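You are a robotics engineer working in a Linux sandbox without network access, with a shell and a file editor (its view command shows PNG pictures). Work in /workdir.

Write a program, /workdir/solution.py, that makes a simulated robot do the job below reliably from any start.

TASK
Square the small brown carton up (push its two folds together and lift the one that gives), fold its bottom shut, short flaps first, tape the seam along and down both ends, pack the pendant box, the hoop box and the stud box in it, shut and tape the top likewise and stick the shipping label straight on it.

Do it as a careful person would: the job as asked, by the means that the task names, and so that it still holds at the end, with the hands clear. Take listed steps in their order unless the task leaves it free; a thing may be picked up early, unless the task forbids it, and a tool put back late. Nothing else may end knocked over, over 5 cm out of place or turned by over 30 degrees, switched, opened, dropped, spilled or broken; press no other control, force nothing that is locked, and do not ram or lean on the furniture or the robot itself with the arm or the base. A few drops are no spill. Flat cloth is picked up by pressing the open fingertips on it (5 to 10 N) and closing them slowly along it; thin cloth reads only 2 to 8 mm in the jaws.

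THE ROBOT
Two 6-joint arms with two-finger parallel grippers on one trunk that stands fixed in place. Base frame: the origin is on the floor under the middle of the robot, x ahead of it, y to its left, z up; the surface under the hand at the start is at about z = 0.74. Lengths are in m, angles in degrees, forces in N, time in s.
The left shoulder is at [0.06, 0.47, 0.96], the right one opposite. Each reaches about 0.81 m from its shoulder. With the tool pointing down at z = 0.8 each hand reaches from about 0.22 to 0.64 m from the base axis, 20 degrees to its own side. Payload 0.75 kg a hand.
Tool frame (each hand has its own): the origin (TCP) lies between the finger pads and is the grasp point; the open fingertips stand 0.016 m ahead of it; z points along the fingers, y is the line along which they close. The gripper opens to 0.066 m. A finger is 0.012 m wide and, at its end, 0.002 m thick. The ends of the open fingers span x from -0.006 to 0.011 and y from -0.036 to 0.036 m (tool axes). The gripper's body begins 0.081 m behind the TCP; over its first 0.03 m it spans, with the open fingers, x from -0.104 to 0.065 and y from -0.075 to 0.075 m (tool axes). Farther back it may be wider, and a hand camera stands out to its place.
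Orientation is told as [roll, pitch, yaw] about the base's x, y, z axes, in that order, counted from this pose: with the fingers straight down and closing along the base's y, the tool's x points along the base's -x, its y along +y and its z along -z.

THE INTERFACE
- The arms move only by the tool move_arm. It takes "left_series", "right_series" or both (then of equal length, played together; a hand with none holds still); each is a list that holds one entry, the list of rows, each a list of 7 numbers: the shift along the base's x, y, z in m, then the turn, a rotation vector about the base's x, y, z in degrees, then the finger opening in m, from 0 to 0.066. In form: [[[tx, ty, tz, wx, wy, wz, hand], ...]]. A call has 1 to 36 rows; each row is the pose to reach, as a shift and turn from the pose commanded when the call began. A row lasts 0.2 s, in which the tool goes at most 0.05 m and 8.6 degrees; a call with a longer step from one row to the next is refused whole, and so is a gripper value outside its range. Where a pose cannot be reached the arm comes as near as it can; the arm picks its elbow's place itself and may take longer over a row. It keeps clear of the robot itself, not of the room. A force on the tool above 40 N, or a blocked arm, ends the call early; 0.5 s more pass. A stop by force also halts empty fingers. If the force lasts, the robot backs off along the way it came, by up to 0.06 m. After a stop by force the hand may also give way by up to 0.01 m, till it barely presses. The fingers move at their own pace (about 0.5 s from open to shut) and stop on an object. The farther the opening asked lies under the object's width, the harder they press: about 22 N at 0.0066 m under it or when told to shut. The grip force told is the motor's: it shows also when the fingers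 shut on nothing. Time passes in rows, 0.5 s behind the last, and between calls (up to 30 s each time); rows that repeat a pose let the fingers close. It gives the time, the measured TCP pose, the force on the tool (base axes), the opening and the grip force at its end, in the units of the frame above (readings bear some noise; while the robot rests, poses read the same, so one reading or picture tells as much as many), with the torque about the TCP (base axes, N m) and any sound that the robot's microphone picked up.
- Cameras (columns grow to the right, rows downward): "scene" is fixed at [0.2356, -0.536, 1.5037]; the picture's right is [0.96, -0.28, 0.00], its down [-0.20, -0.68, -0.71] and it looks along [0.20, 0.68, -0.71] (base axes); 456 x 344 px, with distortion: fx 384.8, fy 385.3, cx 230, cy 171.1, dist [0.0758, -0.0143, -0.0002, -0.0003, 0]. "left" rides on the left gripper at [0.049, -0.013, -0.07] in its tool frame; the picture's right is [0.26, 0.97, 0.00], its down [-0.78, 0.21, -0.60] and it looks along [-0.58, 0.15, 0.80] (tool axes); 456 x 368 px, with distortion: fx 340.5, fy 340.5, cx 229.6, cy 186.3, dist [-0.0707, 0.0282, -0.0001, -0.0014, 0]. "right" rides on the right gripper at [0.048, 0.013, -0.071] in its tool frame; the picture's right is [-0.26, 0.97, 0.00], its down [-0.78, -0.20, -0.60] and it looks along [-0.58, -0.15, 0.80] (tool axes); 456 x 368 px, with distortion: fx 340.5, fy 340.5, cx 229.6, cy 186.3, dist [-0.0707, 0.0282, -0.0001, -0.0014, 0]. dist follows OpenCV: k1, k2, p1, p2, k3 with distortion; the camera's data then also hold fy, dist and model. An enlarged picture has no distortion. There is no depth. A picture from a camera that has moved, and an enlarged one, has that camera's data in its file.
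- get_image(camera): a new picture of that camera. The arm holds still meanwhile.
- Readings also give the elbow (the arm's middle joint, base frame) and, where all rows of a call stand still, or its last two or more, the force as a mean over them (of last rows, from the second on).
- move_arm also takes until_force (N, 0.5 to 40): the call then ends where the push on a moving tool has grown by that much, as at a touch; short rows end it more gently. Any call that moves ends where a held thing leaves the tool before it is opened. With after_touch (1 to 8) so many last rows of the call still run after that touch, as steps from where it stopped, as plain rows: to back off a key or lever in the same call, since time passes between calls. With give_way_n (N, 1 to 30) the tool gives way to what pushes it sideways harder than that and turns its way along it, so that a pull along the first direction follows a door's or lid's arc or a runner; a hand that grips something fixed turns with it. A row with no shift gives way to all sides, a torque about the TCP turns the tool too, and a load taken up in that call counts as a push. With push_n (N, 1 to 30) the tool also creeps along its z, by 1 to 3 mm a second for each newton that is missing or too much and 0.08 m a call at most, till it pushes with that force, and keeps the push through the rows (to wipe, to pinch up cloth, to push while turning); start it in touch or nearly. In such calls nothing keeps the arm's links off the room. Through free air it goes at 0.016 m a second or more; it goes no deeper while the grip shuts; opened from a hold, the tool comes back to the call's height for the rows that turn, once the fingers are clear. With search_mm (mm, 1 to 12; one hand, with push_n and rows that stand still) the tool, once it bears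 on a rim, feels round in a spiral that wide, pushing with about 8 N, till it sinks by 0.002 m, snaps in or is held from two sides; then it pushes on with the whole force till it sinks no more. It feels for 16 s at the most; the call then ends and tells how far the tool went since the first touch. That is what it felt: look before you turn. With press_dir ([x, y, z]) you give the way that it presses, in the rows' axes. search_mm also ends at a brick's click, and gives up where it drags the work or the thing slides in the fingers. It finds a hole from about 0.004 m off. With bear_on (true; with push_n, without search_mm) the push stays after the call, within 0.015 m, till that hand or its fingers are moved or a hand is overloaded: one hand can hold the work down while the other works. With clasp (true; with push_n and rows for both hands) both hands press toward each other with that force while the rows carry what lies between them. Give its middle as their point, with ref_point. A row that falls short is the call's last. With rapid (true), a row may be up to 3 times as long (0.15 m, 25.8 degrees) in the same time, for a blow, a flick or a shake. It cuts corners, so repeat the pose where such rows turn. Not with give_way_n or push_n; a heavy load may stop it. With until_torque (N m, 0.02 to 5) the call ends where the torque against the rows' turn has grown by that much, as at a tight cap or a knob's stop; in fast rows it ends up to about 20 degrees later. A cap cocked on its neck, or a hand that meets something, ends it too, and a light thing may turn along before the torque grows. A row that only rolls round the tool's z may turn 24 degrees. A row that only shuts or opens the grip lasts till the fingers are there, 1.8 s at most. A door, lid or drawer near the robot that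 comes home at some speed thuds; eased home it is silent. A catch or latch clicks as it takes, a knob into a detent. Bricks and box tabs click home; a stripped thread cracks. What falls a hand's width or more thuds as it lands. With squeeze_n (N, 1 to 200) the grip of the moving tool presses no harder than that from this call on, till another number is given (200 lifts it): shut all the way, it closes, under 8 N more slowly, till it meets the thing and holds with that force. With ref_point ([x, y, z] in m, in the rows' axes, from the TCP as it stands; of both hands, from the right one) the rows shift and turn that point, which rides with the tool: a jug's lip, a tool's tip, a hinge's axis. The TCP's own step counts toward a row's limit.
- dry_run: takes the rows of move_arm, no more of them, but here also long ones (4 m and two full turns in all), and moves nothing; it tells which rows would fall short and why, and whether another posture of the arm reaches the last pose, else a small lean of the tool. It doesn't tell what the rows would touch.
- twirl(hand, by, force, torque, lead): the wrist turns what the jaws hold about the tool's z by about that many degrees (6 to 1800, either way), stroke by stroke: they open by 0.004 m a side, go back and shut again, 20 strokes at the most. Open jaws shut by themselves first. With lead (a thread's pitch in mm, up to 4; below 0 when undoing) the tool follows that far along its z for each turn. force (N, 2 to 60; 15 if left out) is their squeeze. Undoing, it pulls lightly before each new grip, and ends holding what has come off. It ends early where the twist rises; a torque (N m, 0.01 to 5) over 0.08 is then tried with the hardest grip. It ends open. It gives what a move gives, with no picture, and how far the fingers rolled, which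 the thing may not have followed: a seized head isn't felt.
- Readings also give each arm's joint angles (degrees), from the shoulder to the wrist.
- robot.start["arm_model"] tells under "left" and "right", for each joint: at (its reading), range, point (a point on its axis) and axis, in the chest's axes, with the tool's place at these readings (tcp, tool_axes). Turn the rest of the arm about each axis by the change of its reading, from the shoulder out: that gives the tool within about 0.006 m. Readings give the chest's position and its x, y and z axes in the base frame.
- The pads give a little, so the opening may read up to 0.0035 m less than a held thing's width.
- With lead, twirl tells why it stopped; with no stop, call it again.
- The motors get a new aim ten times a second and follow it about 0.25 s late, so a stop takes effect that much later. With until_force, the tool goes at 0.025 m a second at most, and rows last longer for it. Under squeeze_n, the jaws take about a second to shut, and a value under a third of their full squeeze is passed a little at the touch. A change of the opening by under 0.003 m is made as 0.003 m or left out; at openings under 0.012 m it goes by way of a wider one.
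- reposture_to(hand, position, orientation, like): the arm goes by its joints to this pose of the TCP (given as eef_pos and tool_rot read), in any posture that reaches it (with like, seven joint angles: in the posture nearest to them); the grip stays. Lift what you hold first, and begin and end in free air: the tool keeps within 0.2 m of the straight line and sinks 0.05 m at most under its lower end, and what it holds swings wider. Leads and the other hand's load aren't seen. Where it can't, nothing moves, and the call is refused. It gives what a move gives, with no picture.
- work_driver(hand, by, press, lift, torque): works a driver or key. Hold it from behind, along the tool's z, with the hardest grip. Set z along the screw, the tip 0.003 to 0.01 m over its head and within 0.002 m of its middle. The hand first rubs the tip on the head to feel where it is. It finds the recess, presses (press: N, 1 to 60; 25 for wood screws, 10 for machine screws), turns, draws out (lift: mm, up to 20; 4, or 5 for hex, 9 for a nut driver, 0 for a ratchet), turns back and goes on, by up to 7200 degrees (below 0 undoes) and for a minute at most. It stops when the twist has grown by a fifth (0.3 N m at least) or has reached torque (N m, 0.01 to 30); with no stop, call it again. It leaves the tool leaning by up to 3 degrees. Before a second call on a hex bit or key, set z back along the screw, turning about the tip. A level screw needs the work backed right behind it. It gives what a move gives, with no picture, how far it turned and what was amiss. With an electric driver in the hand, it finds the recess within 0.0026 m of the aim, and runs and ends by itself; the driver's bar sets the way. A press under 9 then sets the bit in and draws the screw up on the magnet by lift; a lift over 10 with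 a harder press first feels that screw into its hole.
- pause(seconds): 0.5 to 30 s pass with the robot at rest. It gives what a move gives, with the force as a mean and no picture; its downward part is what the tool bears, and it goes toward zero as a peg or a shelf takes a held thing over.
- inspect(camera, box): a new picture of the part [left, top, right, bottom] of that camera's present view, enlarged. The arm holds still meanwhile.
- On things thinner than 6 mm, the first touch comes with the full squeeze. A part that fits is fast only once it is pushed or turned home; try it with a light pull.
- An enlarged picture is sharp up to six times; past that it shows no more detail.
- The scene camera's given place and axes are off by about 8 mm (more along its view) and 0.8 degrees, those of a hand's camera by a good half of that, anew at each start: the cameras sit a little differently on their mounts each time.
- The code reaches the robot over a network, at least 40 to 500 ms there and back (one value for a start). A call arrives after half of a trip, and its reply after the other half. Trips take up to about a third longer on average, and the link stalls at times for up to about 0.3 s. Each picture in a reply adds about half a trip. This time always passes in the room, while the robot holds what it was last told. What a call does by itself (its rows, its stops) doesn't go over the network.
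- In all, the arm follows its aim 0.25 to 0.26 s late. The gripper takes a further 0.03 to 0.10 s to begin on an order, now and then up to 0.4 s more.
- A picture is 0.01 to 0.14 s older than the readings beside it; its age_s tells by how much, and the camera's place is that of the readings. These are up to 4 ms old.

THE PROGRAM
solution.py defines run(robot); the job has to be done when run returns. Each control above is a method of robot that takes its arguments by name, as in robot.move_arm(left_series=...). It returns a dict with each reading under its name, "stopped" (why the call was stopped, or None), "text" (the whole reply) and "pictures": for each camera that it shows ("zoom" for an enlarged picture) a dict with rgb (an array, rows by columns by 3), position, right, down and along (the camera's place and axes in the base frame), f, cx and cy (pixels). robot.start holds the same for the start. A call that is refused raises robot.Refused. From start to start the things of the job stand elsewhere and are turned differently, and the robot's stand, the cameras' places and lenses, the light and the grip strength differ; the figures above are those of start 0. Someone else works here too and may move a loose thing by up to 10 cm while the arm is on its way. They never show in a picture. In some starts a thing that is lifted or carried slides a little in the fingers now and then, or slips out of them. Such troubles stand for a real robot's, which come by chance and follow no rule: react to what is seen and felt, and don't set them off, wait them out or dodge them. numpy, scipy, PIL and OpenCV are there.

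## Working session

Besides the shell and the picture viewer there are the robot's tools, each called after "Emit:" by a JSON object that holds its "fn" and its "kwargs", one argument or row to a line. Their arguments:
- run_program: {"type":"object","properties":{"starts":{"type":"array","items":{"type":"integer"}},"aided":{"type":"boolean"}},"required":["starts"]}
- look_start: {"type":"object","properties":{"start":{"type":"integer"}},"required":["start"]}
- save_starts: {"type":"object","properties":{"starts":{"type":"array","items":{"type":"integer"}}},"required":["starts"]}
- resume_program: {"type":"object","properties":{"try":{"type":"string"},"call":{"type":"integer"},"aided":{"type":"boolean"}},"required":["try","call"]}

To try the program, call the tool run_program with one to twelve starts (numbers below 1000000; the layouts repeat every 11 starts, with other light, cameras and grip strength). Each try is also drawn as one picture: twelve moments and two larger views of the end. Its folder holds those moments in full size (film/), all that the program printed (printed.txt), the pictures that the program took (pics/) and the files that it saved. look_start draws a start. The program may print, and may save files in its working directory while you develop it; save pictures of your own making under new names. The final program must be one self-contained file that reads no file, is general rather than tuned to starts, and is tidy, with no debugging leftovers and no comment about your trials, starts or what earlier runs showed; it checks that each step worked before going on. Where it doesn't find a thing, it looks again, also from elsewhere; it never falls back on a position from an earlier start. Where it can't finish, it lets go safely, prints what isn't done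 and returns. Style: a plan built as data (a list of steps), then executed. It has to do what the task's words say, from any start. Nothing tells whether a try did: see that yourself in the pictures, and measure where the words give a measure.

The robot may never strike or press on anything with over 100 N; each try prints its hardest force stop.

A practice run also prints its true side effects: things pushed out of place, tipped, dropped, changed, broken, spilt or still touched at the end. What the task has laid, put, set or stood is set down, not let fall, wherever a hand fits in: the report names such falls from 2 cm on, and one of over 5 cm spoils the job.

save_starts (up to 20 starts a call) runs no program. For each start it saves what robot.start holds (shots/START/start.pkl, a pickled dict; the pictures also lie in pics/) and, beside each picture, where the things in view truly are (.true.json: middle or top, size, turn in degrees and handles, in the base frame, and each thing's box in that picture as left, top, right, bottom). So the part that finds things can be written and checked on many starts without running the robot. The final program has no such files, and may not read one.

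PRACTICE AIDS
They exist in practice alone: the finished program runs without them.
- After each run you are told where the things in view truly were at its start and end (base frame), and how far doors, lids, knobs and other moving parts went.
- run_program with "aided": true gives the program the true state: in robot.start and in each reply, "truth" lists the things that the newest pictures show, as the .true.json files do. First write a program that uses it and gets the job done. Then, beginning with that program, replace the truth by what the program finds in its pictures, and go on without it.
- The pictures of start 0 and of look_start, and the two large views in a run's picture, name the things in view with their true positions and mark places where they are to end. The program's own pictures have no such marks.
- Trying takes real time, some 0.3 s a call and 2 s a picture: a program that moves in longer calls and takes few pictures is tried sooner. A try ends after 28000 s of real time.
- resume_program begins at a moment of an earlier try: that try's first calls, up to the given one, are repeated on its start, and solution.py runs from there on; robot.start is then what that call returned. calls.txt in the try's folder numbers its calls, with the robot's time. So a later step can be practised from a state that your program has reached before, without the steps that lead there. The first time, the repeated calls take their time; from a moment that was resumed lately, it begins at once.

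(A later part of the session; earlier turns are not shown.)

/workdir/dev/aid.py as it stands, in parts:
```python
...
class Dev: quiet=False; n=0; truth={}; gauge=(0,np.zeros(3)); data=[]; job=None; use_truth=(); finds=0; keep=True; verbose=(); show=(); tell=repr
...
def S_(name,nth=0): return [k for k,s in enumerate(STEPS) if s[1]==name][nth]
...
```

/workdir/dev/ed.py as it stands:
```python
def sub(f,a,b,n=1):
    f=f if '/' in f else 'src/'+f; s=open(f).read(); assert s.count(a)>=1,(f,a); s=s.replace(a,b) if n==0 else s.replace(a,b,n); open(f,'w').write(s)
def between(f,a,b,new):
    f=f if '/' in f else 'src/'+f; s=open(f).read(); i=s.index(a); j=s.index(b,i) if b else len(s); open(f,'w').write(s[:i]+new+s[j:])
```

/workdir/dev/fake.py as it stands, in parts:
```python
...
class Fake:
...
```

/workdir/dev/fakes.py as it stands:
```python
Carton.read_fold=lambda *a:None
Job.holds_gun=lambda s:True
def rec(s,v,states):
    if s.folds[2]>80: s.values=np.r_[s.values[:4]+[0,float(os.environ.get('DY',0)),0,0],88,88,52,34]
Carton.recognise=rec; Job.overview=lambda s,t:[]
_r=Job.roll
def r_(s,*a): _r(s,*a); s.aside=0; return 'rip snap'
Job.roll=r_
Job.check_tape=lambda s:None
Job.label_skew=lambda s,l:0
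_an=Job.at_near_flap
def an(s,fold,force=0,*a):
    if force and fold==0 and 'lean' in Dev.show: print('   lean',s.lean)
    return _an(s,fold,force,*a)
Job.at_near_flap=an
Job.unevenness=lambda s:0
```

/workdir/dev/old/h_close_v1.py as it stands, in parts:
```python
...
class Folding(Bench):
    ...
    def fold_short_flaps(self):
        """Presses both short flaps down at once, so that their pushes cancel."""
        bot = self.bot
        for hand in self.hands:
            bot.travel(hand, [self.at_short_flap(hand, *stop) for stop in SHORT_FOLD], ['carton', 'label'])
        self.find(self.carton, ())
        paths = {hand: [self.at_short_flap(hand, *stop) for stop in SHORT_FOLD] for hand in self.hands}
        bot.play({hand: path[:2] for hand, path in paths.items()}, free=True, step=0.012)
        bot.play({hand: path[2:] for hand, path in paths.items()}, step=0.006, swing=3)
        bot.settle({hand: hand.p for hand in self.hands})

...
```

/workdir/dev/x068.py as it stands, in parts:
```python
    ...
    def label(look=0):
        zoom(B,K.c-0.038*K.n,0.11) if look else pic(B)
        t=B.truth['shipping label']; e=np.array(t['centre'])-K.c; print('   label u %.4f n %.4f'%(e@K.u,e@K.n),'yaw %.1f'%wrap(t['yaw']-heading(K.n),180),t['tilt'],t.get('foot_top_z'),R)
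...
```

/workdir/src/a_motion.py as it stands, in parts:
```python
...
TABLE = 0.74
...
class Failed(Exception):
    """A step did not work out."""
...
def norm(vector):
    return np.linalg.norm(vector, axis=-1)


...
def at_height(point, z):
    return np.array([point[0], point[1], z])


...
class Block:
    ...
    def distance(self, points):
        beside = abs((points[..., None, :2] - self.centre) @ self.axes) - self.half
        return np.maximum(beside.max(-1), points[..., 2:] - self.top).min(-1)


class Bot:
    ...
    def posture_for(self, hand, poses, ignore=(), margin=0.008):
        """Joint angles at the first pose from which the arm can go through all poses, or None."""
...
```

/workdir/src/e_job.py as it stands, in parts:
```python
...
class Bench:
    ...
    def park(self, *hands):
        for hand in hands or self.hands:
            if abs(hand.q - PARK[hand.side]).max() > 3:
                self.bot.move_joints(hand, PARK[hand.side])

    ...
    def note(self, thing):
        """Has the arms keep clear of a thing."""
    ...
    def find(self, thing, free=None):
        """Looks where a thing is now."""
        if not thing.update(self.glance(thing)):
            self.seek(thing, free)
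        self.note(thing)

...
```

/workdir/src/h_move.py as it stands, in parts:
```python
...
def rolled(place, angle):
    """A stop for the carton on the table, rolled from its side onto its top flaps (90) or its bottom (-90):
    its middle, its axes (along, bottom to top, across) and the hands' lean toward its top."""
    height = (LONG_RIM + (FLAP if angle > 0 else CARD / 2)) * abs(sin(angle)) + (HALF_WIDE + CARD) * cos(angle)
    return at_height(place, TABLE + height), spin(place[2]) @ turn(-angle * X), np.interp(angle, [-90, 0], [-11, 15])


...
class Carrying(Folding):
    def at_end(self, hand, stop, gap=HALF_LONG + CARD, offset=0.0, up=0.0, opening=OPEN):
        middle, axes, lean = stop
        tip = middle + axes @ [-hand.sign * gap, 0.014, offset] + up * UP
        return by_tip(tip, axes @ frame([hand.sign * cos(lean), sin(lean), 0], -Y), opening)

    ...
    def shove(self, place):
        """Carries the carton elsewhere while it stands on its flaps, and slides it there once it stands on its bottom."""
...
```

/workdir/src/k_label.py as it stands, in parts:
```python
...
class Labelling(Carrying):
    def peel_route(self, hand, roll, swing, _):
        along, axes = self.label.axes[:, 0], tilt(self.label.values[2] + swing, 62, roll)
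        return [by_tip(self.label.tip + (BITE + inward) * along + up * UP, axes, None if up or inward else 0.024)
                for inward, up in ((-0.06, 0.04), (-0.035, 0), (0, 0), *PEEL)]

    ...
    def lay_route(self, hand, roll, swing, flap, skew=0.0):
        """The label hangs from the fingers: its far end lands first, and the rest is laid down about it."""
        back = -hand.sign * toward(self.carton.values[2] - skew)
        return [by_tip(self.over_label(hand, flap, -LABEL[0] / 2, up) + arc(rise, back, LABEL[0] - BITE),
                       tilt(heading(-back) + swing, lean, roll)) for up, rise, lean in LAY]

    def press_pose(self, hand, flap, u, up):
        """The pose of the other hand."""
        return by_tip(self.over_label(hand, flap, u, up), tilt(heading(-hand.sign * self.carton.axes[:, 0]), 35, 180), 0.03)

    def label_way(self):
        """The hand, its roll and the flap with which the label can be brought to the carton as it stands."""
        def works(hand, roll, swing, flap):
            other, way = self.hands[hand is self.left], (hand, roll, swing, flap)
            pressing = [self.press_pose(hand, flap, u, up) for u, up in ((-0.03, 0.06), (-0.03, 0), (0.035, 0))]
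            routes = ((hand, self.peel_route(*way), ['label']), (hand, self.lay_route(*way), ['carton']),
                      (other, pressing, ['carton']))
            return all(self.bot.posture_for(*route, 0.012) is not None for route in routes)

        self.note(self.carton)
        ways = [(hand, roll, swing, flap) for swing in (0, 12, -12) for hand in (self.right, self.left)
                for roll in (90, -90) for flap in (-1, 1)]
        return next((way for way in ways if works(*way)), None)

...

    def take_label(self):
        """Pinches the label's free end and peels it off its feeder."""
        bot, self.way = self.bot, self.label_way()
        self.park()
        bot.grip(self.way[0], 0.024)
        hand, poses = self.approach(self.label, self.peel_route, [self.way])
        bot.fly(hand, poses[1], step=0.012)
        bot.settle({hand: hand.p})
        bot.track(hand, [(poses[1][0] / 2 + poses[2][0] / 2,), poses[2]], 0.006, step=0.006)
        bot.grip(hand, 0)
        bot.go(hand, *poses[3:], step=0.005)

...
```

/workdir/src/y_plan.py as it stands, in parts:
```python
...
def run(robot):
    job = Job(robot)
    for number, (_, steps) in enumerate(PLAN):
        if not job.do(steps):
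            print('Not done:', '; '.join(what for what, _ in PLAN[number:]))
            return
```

```bash
cd /workdir && cat dev/aid.py; cat dev/ed.py; sed -n 1,60p dev/fake.py; sed -n '/^class Eyes/,$p' src/b_sight.py | head -70
```

```text
"""practice aids: truth, marks, logs"""
import pickle, sys, glob, os, time, traceback
import numpy as np
np.set_printoptions(precision=3,suppress=True,linewidth=190)
for f in sorted(glob.glob('/workdir/src/[a-y]_*.py')): exec(compile(open(f).read(),f,'exec'))
from scipy.optimize import least_squares
class Dev: quiet=False; n=0; truth={}; gauge=(0,np.zeros(3)); data=[]; job=None; use_truth=(); finds=0; keep=True; verbose=(); show=(); tell=repr
def to_kin(t):
    t=dict(t); M=spin(Dev.gauge[0])
    for k in ('centre','top','pivot','handles'):
        if k in t: t[k]=np.array(t[k])@M.T+Dev.gauge[1]
    if 'axis' in t: t['axis']=M@t['axis']
    if 'yaw' in t: t['yaw']+=Dev.gauge[0]
    return t
def T_(name): return to_kin(Dev.truth[name])
_call=Bot.call
def call(s,name,**a):
    try: r=_call(s,name,**a)
    except Failed as e: print('   refused',Dev.n,name,str(e)[-60:],np.round(a.get('position',0),3),np.round(a.get('like',0))); raise
    Dev.n+=1
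    for t in r.get('truth') or []: Dev.truth[t['name'].replace('small brown ','')]=dict(t,n=Dev.n)
    for l in r['text'].split('\n'):
        if l and 'left_eef_pos' in r and not l.startswith(('left_','right_','time_s','chest','left joints allow','right joints allow','stopped: None','stops so far','taken')): print('   #',Dev.n,l[:130])
    return r
Bot.call=call
Hand.__repr__=lambda s:f"{s.side[0]} {s.pos} lag {np.round(s.lag*1000).astype(int)} F {np.round(s.force).astype(int)} w {s.width:.4f}"
def carton_from(truth):
    E={k[7:]:v for k,v in truth.items() if k.startswith('carton ') and 'pivot' in v}
    phi=[(180-v['now'] if k=='back wall' else v['now']) for k,v in E.items() if 'wall' in k]
    phi=phi[0] if phi else 90.
    c,s=cos(phi),sin(phi); a=np.array([0.1,0,0]); b=0.075*np.array([c,0,s]); v=np.array([0,1.,0]); n=np.array([s,0,-c])
    M={'right wall':(a-b,-v),'back wall':(a+b,-v),'left wall':(b-a,-v)}
    for nm,sg in (('bottom',-1),('top',1)):
        M[f'front {nm} flap']=(-b+sg*0.0457*v-[0,0,0.0015],sg*a/0.1); M[f'back {nm} flap']=(b+sg*0.0457*v+[0,0,0.002],-sg*a/0.1)
        M[f'left {nm} flap']=(-a+sg*0.0418*v-0.002*n,-sg*b/0.075); M[f'right {nm} flap']=(a+sg*0.0418*v+0.002*n,sg*b/0.075)
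    P=np.array([M[k][0] for k in E]); Q=np.array([E[k]['pivot'] for k in E])
    R=Rotation.align_vectors(np.vstack([Q-Q.mean(0),[0.03*np.array(E[k]['axis']) for k in E]]),np.vstack([P-P.mean(0),[0.03*M[k][1] for k in E]]))[0].as_matrix()
    return Q.mean(0)-R@P.mean(0),R,phi,{k:v['now'] for k,v in E.items() if 'flap' in k}
def true_carton():
    n=max(v['n'] for k,v in Dev.truth.items() if k.startswith('carton') and 'pivot' in v)
    return carton_from({k:to_kin(v) for k,v in Dev.truth.items() if v['n']>=n-2})
def true_values(th):
    if isinstance(th,Box): t=T_(th.name); return np.r_[t['centre'][:2],th.values[2]+wrap(t['yaw']-th.values[2],180)]
    if isinstance(th,Label): t=T_('shipping label'); return np.r_[t['centre'][:2],th.values[2]+wrap(t['yaw']+90-th.values[2],180)]
    if isinstance(th,Gun): t=T_('red tape gun'); return np.r_[(t['centre']+spin(t['yaw'])@[.0335,.01,0])[:2],t['yaw']]
    o,R,phi,fl=true_carton()
    if isinstance(th,Blank): return np.r_[(o-R@(0.075*np.array([cos(phi),0,sin(phi)])))[:2],heading(R[:,0]),phi]
    end='top' if R[2,1]>0 else 'bottom'; su=np.sign(R[:,0]@th.axes[:,0]); sn=np.sign(R[:,2]@np.cross(UP,su*R[:,0]))
    names=['left','right'][::int(su)]+['front','back'][::int(sn)]
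    return np.r_[o[:2],heading(su*R[:,0]),phi if su*sn>0 else 180-phi,[fl.get(f'{k} {end} flap',np.nan) for k in names]]
def C(tag='',look=True):
    """prints the true state of the carton"""
    if 'FAKE' in globals(): return
    if look and not Dev.quiet: Dev.job.bot.call('get_image',camera='scene')
    try: o,R,phi,fl=true_carton()
    except Exception: return print('  ',tag,'no truth')
    tip=np.degrees(np.arccos(abs(R[2]).max())); print(f" {tag} c",o,f'yaw {heading(R[:,0]):.0f}'+f' tip {tip:.0f}'*int(tip>1.5)+f' phi {phi:.0f}',' '.join(f"{k[0]}{k.split()[1][0].replace('b','B')}:{v:.0f}" for k,v in sorted(fl.items()) if abs(v)>2.5))
def Z(point,radius):
    if 'FAKE' not in globals(): Dev.job.eyes.zoom(np.array(point),radius)
def flat(v): return {k:(x.side if k=='hand' and x else x) for k,x in v.__dict__.items() if k not in('tones','slopes','hues')}
def watch(cls):
    inner=cls.update
    def update(th,views,*a,**k):
        before=dict(th.__dict__); t=time.process_time(); ok=inner(th,views,*a,**k)
        try: tv=true_values(th)
        except Exception: tv=None
        Dev.finds+=1
        if Dev.keep and len(views)<10: pickle.dump(dict(cls=type(th).__name__,before=before,views=[flat(v) for v in views],true=tv,found=th.values),open(f'find_{Dev.finds:03d}.pkl','wb'))
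        if len(views)<10:
            e='' if tv is None else np.round(np.nan_to_num(np.r_[(th.values-tv)[:2]*1000,wrap((th.values-tv)[2:])])).astype(int).tolist()
            print(f"  f{Dev.finds} {th.name[:6]} {''.join(v.hand.side[0] if v.hand else 's' for v in views)} q{th.quality:.2f}{'' if ok else ' NOT FOUND'}",th.values[:2],np.round(th.values[2:]).astype(int).tolist(),'err',e,f'{time.process_time()-t:.0f}s')
        if type(th).__name__ in Dev.use_truth and tv is not None: th.values=np.where(np.isnan(tv),th.values,tv); return True
        return ok
    cls.update=update
if 'FAKE' not in globals():
    watch(Thing); Label.update=(lambda u:lambda th,*a,**k:(u(th,*a,**k),len(a[0])<10 and Dev.truth and print('   refined',(th.values-true_values(th))*[1000,1000,1]))[0])(Label.update); _rf=Carton.read_fold
    def rf(th,v,k,*a):
        _rf(th,v,k,*a)
        try: print(f'  fold {k}: {th.folds[k]:.0f} true {true_values(th)[4+k]:.0f}')
        except Exception: print(f'  fold {k}: {th.folds[k]:.0f}')
    Carton.read_fold=rf
_play=Bot.play
def play_(s,tracks,*a,**o):
    ok=_play(s,tracks,*a,**o)
    st=[f for f in traceback.extract_stack() if '/src/' in f.filename]; names={f.name for f in st}
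    if names&set(Dev.verbose) and not names&{"touch","feel","settle","travel"} and 'FAKE' not in globals():
        f=[f for f in st if '/a_' not in f.filename][-1]; C(f'{Dev.n} {f.name[:6]}:{f.lineno} '+' '.join(map(Dev.tell,tracks))+' |')
    return ok
Bot.play=play_
_hop=Bot.hop; _mj=Bot.move_joints
def mj(s,h,goal):
    n=Dev.n; t=time.process_time(); q=h.q; _mj(s,h,goal)
    if time.process_time()-t>0.3 and 'plan' in Dev.show: print('   plan',[f.name for f in traceback.extract_stack() if '/src/' in f.filename][:2],h.side,q.round(),goal.round(),Dev.n-n,'hops %.1fs'%(time.process_time()-t))
Bot.move_joints=mj
def after(cls,name):
    inner=getattr(cls,name)
    def f(s,h,*a,**k):
        n=Dev.n; r=inner(s,h,*a,**k)
        if {f.name for f in traceback.extract_stack()}&set(Dev.verbose): C(f'{Dev.n} {name}({Dev.n-n}) {h} |')
        return r
    setattr(cls,name,f)
after(Bot,'touch'); after(Job,'feel'); after(Bot,'settle')
_pl=View.place
def pl(v,e):
    if not any(v is w for w in Dev.views): Dev.views=Dev.views[-3:]+[v]
    return _pl(v,e)
View.place=pl; Dev.views=[]
def draw(views,solids,name):
    out=[]
    for v in views:
        im=cv2.resize(v.rgb,None,fx=1.5,fy=1.5,interpolation=cv2.INTER_CUBIC)
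        for p in v.project(Edges(solids,v.eye,0.003).points(corners_of(solids))): cv2.circle(im,tuple(((p+.5)*1.5-.5).clip(-999,9999).round().astype(int)),1,(0,255,255),-1)
        out.append(cv2.copyMakeBorder(im,0,560-im.shape[0],0,0,0))
    cv2.imwrite(f'{name}_{Dev.n}.png',np.hstack(out)[...,::-1]); pickle.dump([flat(v) for v in views],open(f'{name}_{Dev.n}.pkl','wb'))
def G_(tag=''):
    """prints where the roller truly is"""
    if 'FAKE' in globals() or not Dev.truth: return
    J=Dev.job; hub,A=J.held_gun(); t=T_('red tape gun'); c=t['centre']; h=t['handles'][0]
    def res(x):
        R=turn(x)@A
        return np.r_[(c+R@[-0.0934,-0.017,0]-h)/0.0005,(np.degrees(np.arccos(R[2,2]))-t['tilt'])/0.4,wrap(heading(R[:,0])-t['yaw'])*np.hypot(R[0,0],R[1,0])/0.5,x/4]
    x=least_squares(res,np.zeros(3),loss='soft_l1').x; G=turn(x)@A; r=c+G@(ROLLER+[.0335,.01,0]); K=J.carton
    print('  ',tag,'roller',np.round(1000*(r-K.centre-0.006*UP)@K.axes).astype(int),'err',np.round(1000*(hub+A@ROLLER-r)@K.axes).astype(int),(-x@K.axes).round().astype(int),'th %.0f'%atan(G[:,0]@K.axes[:,0],-G[2,0]),'axis u,z',np.degrees(G[:,2]@K.axes)[[0,2]].round().astype(int))
if hasattr(Job,'sight_gun'):
    _sg=Job.sight_gun
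    def sg(s,v,sp):
        if 'FAKE' in globals(): return
        if len(v)>1 and not Dev.quiet:
            keep=s.gun_grip
            for w in v: _sg(s,[w],sp); G_('only %s'%('r' if w.hand else 's')); s.hold_gun(*keep)
        _sg(s,v,sp); draw(v,placed(GUN,*s.held_gun()),'gun'); G_('sight grip %s tau %.0f'%(s.gun_grip[0],atan(s.gun_grip[1][0,2],-s.gun_grip[1][2,2])))
    _tg=Job.take_gun
    def tg(s):
        _tg(s)
        if 'FAKE' not in globals() and not Dev.quiet: s.eyes.look(s.left); G_('taken, grip %.0f'%s.left.reading('grip_force'))
    Job.take_gun=tg; Job.sight_gun=sg; _roll=Job.roll
    def roll(s,*a):
        heard=_roll(s,*a)
        if Dev.quiet: hub,A=s.held_gun(); print('  ',Dev.n,np.round(a[-1],3),'F',s.left.force.round(),'est',np.round(1000*s.roller()).astype(int),'th %.0f'%atan(A[:,0]@s.carton.axes[:,0],-A[2,0]),'aside %.0f'%(1000*s.aside),repr(heard))
        elif 'roll' in Dev.show and 'FAKE' not in globals(): Z(s.on_carton(a[-1][0]*.8,0,0.05),0.2); G_(f'{Dev.n} {np.round(a[-1],3)} F {s.left.force.round()}'); s.hold and print('      right',s.right)
        return heard
    Job.roll=roll
KEYS=('command','way','sag','w','p','R','q','offset','load','taken')
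def freeze(x):
    if isinstance(x,(Thing,Block)): return ('obj',type(x).__name__,dict(x.__dict__))
    if isinstance(x,Hand): return ('hand',x.side)
    if isinstance(x,dict): return {k:freeze(v) for k,v in x.items()}
    if isinstance(x,tuple): return tuple(map(freeze,x))
    return x
def thaw(x,job):
    if isinstance(x,tuple) and x and isinstance(x[0],str) and x[0]=='obj': o=object.__new__(globals()[x[1]]); o.__dict__.update(x[2]); return o
    if isinstance(x,tuple) and x and isinstance(x[0],str) and x[0]=='hand': return getattr(job,x[1])
    if isinstance(x,dict): return {k:thaw(v,job) for k,v in x.items()}
    if isinstance(x,tuple): return tuple(thaw(v,job) for v in x)
    return x
def key(last): return '%.2f_%.4f_%.4f'%(last['time_s'],last['left_eef_pos'][0],last['right_eef_pos'][1])
def mark(job,k):
    pickle.dump(dict(k=k,dev={a:getattr(Dev,a) for a in('n','truth','gauge','finds')},errors=job.eyes.errors,blocks=freeze(B.blocks),job=freeze({a:v for a,v in job.__dict__.items() if a not in('bot','eyes','hands','left','right')}),**{h.side:{a:getattr(h,a) for a in KEYS} for h in B.hands}),open(f'mark_{k:02d}_{key(B.last)}.pkl','wb'))
def restore(job,f):
    d=pickle.load(open(f,'rb')); d['dev']['n']+=Dev.n
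    for a,v in d['dev'].items(): setattr(Dev,a,v)
    job.__dict__.update(thaw(d['job'],job)); job.bot.blocks=thaw(d['blocks'],job); job.eyes.errors=d['errors']; job.eyes.whole.place(d['errors'])
    for h in job.hands:
        h.__dict__.update(d[h.side])
        if not len(h.load): h.load=NOTHING
    for b in job.bot.blocks.values(): b.centre=np.atleast_2d(b.centre)[:,:2]; b.axes=b.axes[:2,:2]
    for n,b in job.boxes.items(): b.hue=BOX_HUES[n]
    job.left.taken=job.left.taken or (getattr(job,'gun_taken',None) if len(job.left.load) else None)
    return d['k']+1
def set_gauge(job):
    th=[*job.boxes.values(),job.label,job.gun,job.blank]; P=np.array([true_values(t) for t in th[:5]]); Q=np.array([t.values[:2] for t in th[:5]]); P=P[:,:2]
    a,b=P-P.mean(0),Q-Q.mean(0); ang=atan((a[:,0]*b[:,1]-a[:,1]*b[:,0]).sum(),(a*b).sum()); Dev.gauge=ang,np.r_[Q.mean(0)-spin(ang)[:2,:2]@P.mean(0),0]
    print('gauge %.1f'%ang,Dev.gauge[1],*[f'| {t.name[:4]} q{t.quality:.2f} {1000*norm((t.values-true_values(t))[:2]):.0f}mm {wrap((t.values-true_values(t))[2]):.0f}d' for t in th])
def run(robot):
    if 'FAKE' in globals(): return run_(robot)
    out=sys.stdout; sys.stdout=open('log.txt','w',buffering=1)
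    try: run_(robot)
    finally: sys.stdout=out; print(*[l[:200] for l in open('log.txt').read().split('\n') if l.startswith(('STOP','RETRY','END'))],sep='\n')
def run_(robot):
    job=Dev.job=Job(robot); first=0
    if robot.start['time_s']>0 and 'FAKE' not in globals():
        me=np.array([float(x) for x in key(robot.start).split('_')]); F=sorted(glob.glob('/workdir/runs/*/mark_[0-9]*.pkl'))[::-1]
        D=[abs((np.array([float(x) for x in f[:-4].split('_')[-3:]])-me)*[1,300,300]).sum() for f in F]
        print('resumed',F[int(np.argmin(D))][14:36],'%.2f'%min(D)); first=restore(job,F[int(np.argmin(D))]); first=FIRST or first
    k=first; tries={}
    while k<min(len(STEPS),UNTIL+1):
        try: getattr(job,STEPS[k][1])(*STEPS[k][2:])
        except Exception as e:
            st=STEPS[k][0]; tries[st]=tries.get(st,0)+1; end=not isinstance(e,Failed) or tries[st]>=Dev.attempts or 'FAKE' in globals()
            print('STOP' if end else 'RETRY',Dev.n,STEPS[k][1:],repr(e)[:130],*[f'{os.path.basename(f.filename)[0]}:{f.lineno}' for f in traceback.extract_tb(e.__traceback__)[1:] if '/src/' in f.filename]); C()
            if end: return
            job.let_go()
            k=[s[0] for s in STEPS].index(st); continue
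        if k==0:
            if Dev.truth: set_gauge(job)
            print('edge %.3f'%job.edge,'tip',job.label.tip[:2],'leaflet %.2f display %.2f'%(job.bot.blocks['leaflet'].centre[0,0]-.25,job.bot.blocks['display'].centre[0,0]-.2))
        mark(job,k)
        if STEPS[k][1] in('pack','stick_label') and 'FAKE' not in globals() and Dev.truth: C(); (B_ if STEPS[k][1]=='pack' else L_)()
        k+=1
    print('END t %.0f'%job.bot.last['time_s'])
STEPS=[(n,*s) for n,(w,ss) in enumerate(PLAN) for s in ss]; Dev.attempts=3
def S_(name,nth=0): return [k for k,s in enumerate(STEPS) if s[1]==name][nth]
UNTIL=99; FIRST=None
def why(bot,hand,poses,ignore=(),margin=0.008):
    dense=densify([(poses[0][0],poses[0][1],0)],[poses],0.03,8)[0]; qs=hand.postures(*poses[0][:2])
    if not qs: print('   why: no ik at first pose',poses[0][0])
    for q in qs:
        path=np.array(hand.follow(q,dense)); m,r=hand.balls(path)
        c={n:(round(1000*d.min()),*map(int,np.unravel_index(d.argmin(),d.shape))) for n,b in bot.blocks.items() if n not in ignore for d in [b.distance(m)-r] if d.min()<margin}
        print('   why:',hand.side,len(path),'of',len(dense),'q',path.min(0).round(),path.max(0).round(),c)
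_tr=Bot.travel
def tr(s,h,poses,*a):
    if s.posture_for(h,poses,*a) is None: why(s,h,poses,*a)
    return _tr(s,h,poses,*a)
Bot.travel=tr
_ap=Bench.approach
def ap(s,thing,route,options,ignore=(),**k):
    if 'why' in Dev.show and s.choose(route,options,(thing.name,*ignore)) is None:
        for o in options[:4]: why(s.bot,o[0],route(*o),(thing.name,*ignore))
    return _ap(s,thing,route,options,ignore,**k)
Bench.approach=ap
def B_(tag=''):
    """prints the boxes in the carton's axes"""
    if 'FAKE' in globals(): return
    J=Dev.job; K=J.carton
    print('  ',tag,*[f"| {n[:4]} {np.round(1000*((t['centre']-at_height(K.centre,TABLE))@K.axes)).astype(int)} y{wrap(t['yaw']-K.values[2]-90,180):.0f} t{t['tilt']} a{Dev.n-t['n']}" for n in J.boxes for t in [T_(n)] if norm((t['centre']-K.centre)[:2])<.2])
def L_(tag=''):
    if 'FAKE' in globals(): return
    K=Dev.job.carton; t=T_('shipping label'); print('  ',tag,'label',np.round(1000*(t['centre']-K.centre-.006*UP)@K.axes).astype(int),'yaw %.1f'%wrap(t['yaw']+90-K.values[2],180),t['tilt'],t.get('foot_top_z'),'a',Dev.n-t['n'])
if 'FAKE' not in globals():
    _un=Job.unevenness
    def un(s): r=_un(s); print('   uneven %.2f'%r); return r
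    Job.unevenness=un
def sub(f,a,b,n=1):
    f=f if '/' in f else 'src/'+f; s=open(f).read(); assert s.count(a)>=1,(f,a); s=s.replace(a,b) if n==0 else s.replace(a,b,n); open(f,'w').write(s)
def between(f,a,b,new):
    f=f if '/' in f else 'src/'+f; s=open(f).read(); i=s.index(a); j=s.index(b,i) if b else len(s); open(f,'w').write(s[:i]+new+s[j:])
"""runs the plan against an ideal robot and a world that does as expected, to catch slips and reach errors: fake.py starts... [-u until]"""
import sys,pickle,os,json,glob,copy
FAKE=True
exec(open('/workdir/dev/aid.py').read())
os.makedirs('/tmp/fk',exist_ok=True); os.chdir('/tmp/fk')
EDGES=[.245,.2,.29,.23,.2,.18,.265,.2,.2,.225,.165]
GUNS={0:(.48,.52),1:(.40,.50),2:(.46,.48),3:(.52,.53),4:(.40,.60),5:(.35,.49),6:(.44,.5),7:(.42,.5),8:(.41,.58),9:(.42,.57),10:(.35,.5)}
class Fake:
    class Refused(Exception): pass
    def __init__(s,k):
        s.start=pickle.load(open(f'/workdir/shots/{k}/start.pkl','rb')); s.B=Bot(s); s.S=dict(s.start); s.rows=0; s.calls=0; s.pics=0; s.T={}; s.k=k; s.low={}
        for f in sorted(glob.glob(f'/workdir/shots/{k}/pics/*.true.json')+glob.glob(f'/workdir/dev/truth{k}.json')):
            for t in json.load(open(f))['things']: s.T[t['name'].replace('small brown ','')]=t
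        s.q={h.side:h.q_read for h in s.B.hands}; s.w={'left':.066,'right':.066}
        s.cmd={h.side:h.fk(s.q[h.side]) for h in s.B.hands}; s.start=s.reply()
    def reply(s,**k):
        r=dict(s.S,stopped=None,text='',**k)
        for h in s.B.hands:
            p,A=h.fk(s.q[h.side]); r[h.side+'_eef_pos']=list(p); r[h.side+'_tool_rot']=list(Rotation.from_matrix(A@DOWN).as_euler('xyz',True))
            r[h.side+'_joint angles']=list(np.insert(s.q[h.side],2,0)); r[h.side+'_gripper_width']=s.w[h.side]
        return r
    def check(s):
        J=Dev.job; f=[x for x in traceback.extract_stack() if '/src/' in x.filename and '/a_' not in x.filename]; where=f'{f[-1].name}:{f[-1].lineno}' if f else ''
        O=[h.balls(s.q[h.side]) for h in J.hands]
        for h,(o,r) in zip(J.hands,O):
            for n,b in J.bot.blocks.items():
                if n in('things','back','carton'): continue
                d=(b.distance(o[0])-r)[4:].min()
                if d<0.004: k=(where,h.side[0],n); s.low[k]=min(s.low.get(k,1),d)
        D=norm(O[0][0][0][:,None]-O[1][0][0])-O[0][1][:,None]-O[1][1]; D[-6:]-=.025; D[:,-6:]-=.025; d=D.min()
        if d<0.005: k=(where,'arms %d-%d'%np.unravel_index(D.argmin(),D.shape)); s.low[k]=min(s.low.get(k,1),d)
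    def move_arm(s,**a):
        s.calls+=1; H=[h for h in s.B.hands if h.side+'_series' in a]; n=len(a[H[0].side+'_series'][0]); assert n<=36; c0=dict(s.cmd)
        for i in range(n):
            for h in H:
                r=a[h.side+'_series'][0][i]; p0,A0=c0[h.side]; pose=p0+r[:3],turn(r[3:6])@A0; qs=h.postures(*pose)
                if qs:
                    q=min(qs,key=lambda q:abs(q-s.q[h.side]).max())
                    if abs(q-s.q[h.side]).max()>30: print('   ! jump',h.side,s.q[h.side].round(),q.round())
                    s.q[h.side]=q
                else: print('   ! no ik',h.side,pose[0])
                s.cmd[h.side]=pose; s.w[h.side]=max(r[6],0.022*(len(h.load)>0))
            s.check()
        s.rows+=n; return s.reply()
    def reposture_to(s,hand,position,orientation,like):
        s.calls+=1; h=s.B.hands[hand=='right']
        for q in np.linspace(s.q[hand],np.delete(like,2),5)[1:]: s.q[hand]=q; s.check()
        s.cmd[hand]=h.fk(s.q[hand]); return s.reply()
    def pause(s,seconds): return s.reply()
    def get_image(s,camera): s.pics+=1; return {'text':'','pictures':{camera:s.S['pictures'][camera]}}
    def inspect(s,camera,box): r=s.get_image(camera); r['pictures']={'zoom':r['pictures'][camera]}; return r
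def update(th,views,near=True,far=True):
    th.quality=1; T=F.T
    if near: return True
    if isinstance(th,Box): th.values=np.r_[T[th.name]['centre'][:2],T[th.name]['yaw']]
    if isinstance(th,Label): t=T['shipping label']; th.values=np.r_[t['centre'][:2],t['yaw']+90]
    if isinstance(th,Gun): t=T.get('red tape gun') or dict(centre=(*GUNS[F.k],0),yaw=10); th.values=np.r_[(t['centre']+spin(t['yaw'])@[.0335,.01,0])[:2],t['yaw']]
    if isinstance(th,Blank): t=T['carton inside']; th.values=np.r_[(t['top']+0.04*toward(t['yaw']+90))[:2],t['yaw'],2]
    return True
Thing.update=update; Eyes.calibrate=lambda s,v:None; likeness=lambda *a:0; table_edge=lambda w:EDGES[F.k]; bare_up_to=lambda w,n,*a:{0.5:0.59 if F.k==10 else .62,0.4:max(.44,EDGES[F.k]+.24)}[n]
class Eyes:
    """Takes pictures and knows the errors of the cameras and joints."""

    def __init__(self, bot):
        self.bot, self.errors = bot, np.zeros(len(ERRORS))
        self.whole = self.look()

    def look(self, hand=None):
        camera = hand.side if hand else 'scene'
        return View(self.bot.call('get_image', camera=camera)['pictures'][camera], hand).place(self.errors)

    def zoom(self, point, radius):
        """An enlarged scene picture of what lies round a point, or None if that is out of its sight."""
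        middle = self.whole.project(point)
        half = radius * self.whole.focal[0] / norm(point - self.whole.eye) * np.array([1.15, 0.87])
        if not self.whole.shows(middle, -0.3 * half[1]):
            return None
        middle = np.clip(middle, half, self.whole.size - half)
        box = [int(edge) for edge in (*np.maximum(middle - half, 0), *(middle + half))]
        return View(self.bot.call('inspect', camera='scene', box=box)['pictures']['zoom']).place(self.errors)

    def calibrate(self, views):
        self.errors, points, counts = adjust(views, self.errors)
        self.whole.place(self.errors)
        for hand, offset in zip(self.bot.hands, (self.errors[6:12], self.errors[18:24])):
            hand.q, hand.offset = hand.q + offset - hand.offset, offset
            hand.p, hand.R = hand.fk(hand.q)
        return points, counts
```

```bash
cd /workdir && sed -n 60,100p dev/fake.py; tail -12 runs/138_start1032/calls.txt; d=runs/138_start1032/pics; ls $d | grep png | sort -n | tail -4
```

```text
Thing.update=update; Eyes.calibrate=lambda s,v:None; likeness=lambda *a:0; table_edge=lambda w:EDGES[F.k]; bare_up_to=lambda w,n,*a:{0.5:0.59 if F.k==10 else .62,0.4:max(.44,EDGES[F.k]+.24)}[n]
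_ro=Job.roller; Job.roller=lambda s:np.r_[_ro(s)[:2],RADIUS]
Bot.touch=lambda s,h,d,x:s.shift(h,0.012*d) or True; Job.feel=lambda s,h,d,z:s.bot.shift(h,0.03*d); Job.holds_box=lambda s,h:True
exec(open('/workdir/dev/fakes.py').read())
def mark(job,k):
    if F.low: print('  ',STEPS[k][1],{' '.join(a):round(1000*v) for a,v in F.low.items()})
    F.low={}
exec(open('/workdir/dev/x.py').read())
for k in sys.argv[1:]:
    t=time.time(); print('--',k,end=' '); F=Fake(int(k)); run(F); print('   calls',F.calls,'rows',F.rows,'pics',F.pics,'%.0fs'%(time.time()-t))
787 1192.1 s inspect
788 1192.2 s get_image
789 1192.4 s get_image
790 1195.4 s reposture_to
791 1197.2 s reposture_to
792 1198.9 s reposture_to
793 1202.0 s reposture_to
794 1203.8 s reposture_to
795 1205.5 s reposture_to
796 1207.2 s reposture_to
797 1208.8 s reposture_to
798 1210.3 s reposture_to
834_right.png
846_zoom.png
847_left.png
848_right.png
```

```bash
cd /workdir && cat dev/fakes.py; cat > dev/labelmap.py <<'EOF'
import sys
args=sys.argv[1:]; sys.argv=sys.argv[:1]
exec(open('/workdir/dev/fake.py').read())
for k in args:
    UNTIL=S_('place_for_label')-1
    F=Fake(int(k)); run(F); J=Dev.job; J.park(); K=J.carton; v=K.values.copy(); print(k,'label',J.label.values,'carton',v[:3],'edge',J.edge)
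    t=time.time()
    for x in np.arange(0.43,0.30,-0.015):
        row=''
        for y in np.arange(0.24,-0.16,-0.015):
            K.values=np.r_[x,y,-90,v[3:]]; w=J.label_way(); row+='.' if w is None else w[0].side[0]
        print('%.3f'%x,row)
    print('%.0fs'%(time.time()-t))
EOF
python3 dev/labelmap.py 9
```

```text
Carton.read_fold=lambda *a:None
Job.holds_gun=lambda s:True
def rec(s,v,states):
    if s.folds[2]>80: s.values=np.r_[s.values[:4]+[0,float(os.environ.get('DY',0)),0,0],88,88,52,34]
Carton.recognise=rec; Job.overview=lambda s,t:[]
_r=Job.roll
def r_(s,*a): _r(s,*a); s.aside=0; return 'rip snap'
Job.roll=r_
Job.check_tape=lambda s:None
Job.label_skew=lambda s,l:0
_an=Job.at_near_flap
def an(s,fold,force=0,*a):
    if force and fold==0 and 'lean' in Dev.show: print('   lean',s.lean)
    return _an(s,fold,force,*a)
Job.at_near_flap=an
Job.unevenness=lambda s:0
edge 0.225 tip [0.613 0.081] leaflet 0.62 display 0.47
   fold_near_flap {'fold_near_flap:122 arms 4-0': 5}
   start_tape {'roll:178 arms 17-7': 0, 'roll:178 arms 17-5': -13, 'roll:178 arms 15-7': -5}
   run_tape {'let_top_go:168 arms 17-5': -9}
   fold_near_flap {'fold_near_flap:122 arms 9-0': 4, 'fold_near_flap:122 arms 4-0': 3}
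   hold_top {'press_top:138 r table': 1}
   start_tape {'start_tape:213 r table': 1, 'roll:178 r table': 1, 'roll:178 arms 17-7': 4, 'roll:178 arms 17-5': -8}
   run_tape {'let_top_go:168 arms 17-5': -13, 'let_top_go:168 arms 17-3': 1, 'let_top_go:168 r stand': -10, 'roll:178 r stand': -8, 'press_top:131 r stand': -5, 'press_top:138 r table': 3}
   end_tape {'roll:178 r table': 3, 'end_tape:258 r table': 3, 'let_top_go:168 r stand': -17}
END t 0
9 label [0.658 0.081 0.16 ] carton [   0.4      0.122 -102.   ] edge 0.225
0.430 ....................lllllll
0.415 ....................lllllll
0.400 ....................lllllll
0.385 ....................lllllll
0.370 ....................lllllll
0.355 ..................lllllllll
0.340 ..................lllllllll
0.325 .....llllllllllllllllllllll
0.310 .....llllllllllllllllllllll
9s
```

```bash
cd /workdir && cat > /tmp/e1.py <<'EOF'
exec(open('dev/ed.py').read())
between('k_label.py','    def label_way(self):','    def take_label(self):','''    def label_way(self, place):
        """The hand, its roll and the flap with which the label can be brought to the carton if that stands at a place."""
        def works(hand, roll, swing, flap):
            other, way = self.hands[hand is self.left], (hand, roll, swing, flap)
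            pressing = [self.press_pose(hand, flap, u, up) for u, up in ((-0.03, 0.06), (-0.03, 0), (0.035, 0))]
            routes = ((hand, self.peel_route(*way), ['label']), (hand, self.lay_route(*way), ['carton']),
                      (other, pressing, ['carton']))
            return all(self.bot.posture_for(*route, 0.012) is not None for route in routes)

        carton, values = self.carton, self.carton.values
        carton.values = np.r_[place, values[3:]]
        self.note(carton)
        ways = itertools.product((0, 12, -12), (self.right, self.left), (90, -90), (-1, 1))
        way = next(((hand, roll, swing, flap) for swing, hand, roll, flap in ways if works(hand, roll, swing, flap)), None)
        carton.values = values
        self.note(carton)
        return way

    def place_for_label(self):
        """Moves the carton, if it stands where the hand must be to take the label."""
        def suits(place, leeway):
            far_wall = at_height(place, TABLE) + [[0.08, y, 0] for y in (-0.1, 0, 0.1)]
            clasps = [(hand, [self.at_end(hand, rolled(place, -90), gap) for gap in (0.16, 0.1)]) for hand in self.hands]
            return (self.bot.blocks['label'].distance(far_wall).min() > 0.04
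                    and all(self.bot.posture_for(*clasp, ['carton']) is not None for clasp in clasps)
                    and all(self.label_way(place + [leeway, aside, 0]) for aside in (leeway, -leeway)))

        places = [np.array([x, y, -90]) for x in np.arange(max(self.edge + 0.08, 0.31), 0.43, 0.03)
                  for y in np.arange(-0.15, 0.25, 0.03)]
        self.find(self.carton)
        for last in (False, False, True):
            self.way = self.label_way(self.carton.values[:3])
            if self.way:
                return
            places.sort(key=lambda place: norm(place[:2] - self.carton.values[:2]))
            place = next((place for leeway in (0.022, 0.01, 0) for place in places if suits(place, leeway)), None)
            if last or place is None:
                raise Failed('the label and the carton cannot both be reached')
            self.shove(place)

''')
sub('k_label.py',"        bot, self.way = self.bot, self.label_way()\n","        bot = self.bot\n")
EOF
python3 /tmp/e1.py; sed -i 's/K.values=np.r_\[x,y,-90,v\[3:\]\]; w=J.label_way()/w=J.label_way([x,y,-90])/' dev/labelmap.py; sed -n '/def check_tape/,$p' src/i_tape.py; sed -n '/def restore_gun/,/def check_tape/p' src/i_tape.py | head -50
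```

```text
    def check_tape(self):
        """Looks whether the seam is covered from edge to edge: the tape has more colour than the card beside it."""
        views = self.overview(self.carton)
        self.carton.update(views, far=False)
        points = np.array([[self.on_carton(u, n, 1.5 * CARD) for u in np.linspace(-0.094, 0.094, 25)]
                           for n in (-0.05, -0.01, 0.01, 0.05)])
        taped = bare = 0
        for view in views:
            pixels = view.project(points)
            shown = (view.shows(pixels) & ~view.at(view.arms, pixels)).all(0)
            gain = [-0.5, 0.5, 0.5, -0.5] @ view.at(view.tones, pixels)[..., 1:].sum(-1)
            taped, bare = taped | shown & (gain > 0.2), bare | shown & (abs(gain) < 0.12)
        if np.any(bare & ~taped):
            self.roll_force = ROLL_FORCES[1]
            raise Failed('a part of the seam is bare')

    def restore_gun(self):
        """Sees that the gun lies where it was, and lays it down anew if not."""
        self.find(self.gun)
        if np.any(abs(self.gun.values - self.gun_home[0]) > [0.03, 0.03, 20]):
            self.take_gun()
            self.lay_gun()
            raise Failed('the tape gun did not lie where it was')
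    def restore_gun(self):
        """Sees that the gun lies where it was, and lays it down anew if not."""
        self.find(self.gun)
        if np.any(abs(self.gun.values - self.gun_home[0]) > [0.03, 0.03, 20]):
            self.take_gun()
            self.lay_gun()
            raise Failed('the tape gun did not lie where it was')
```

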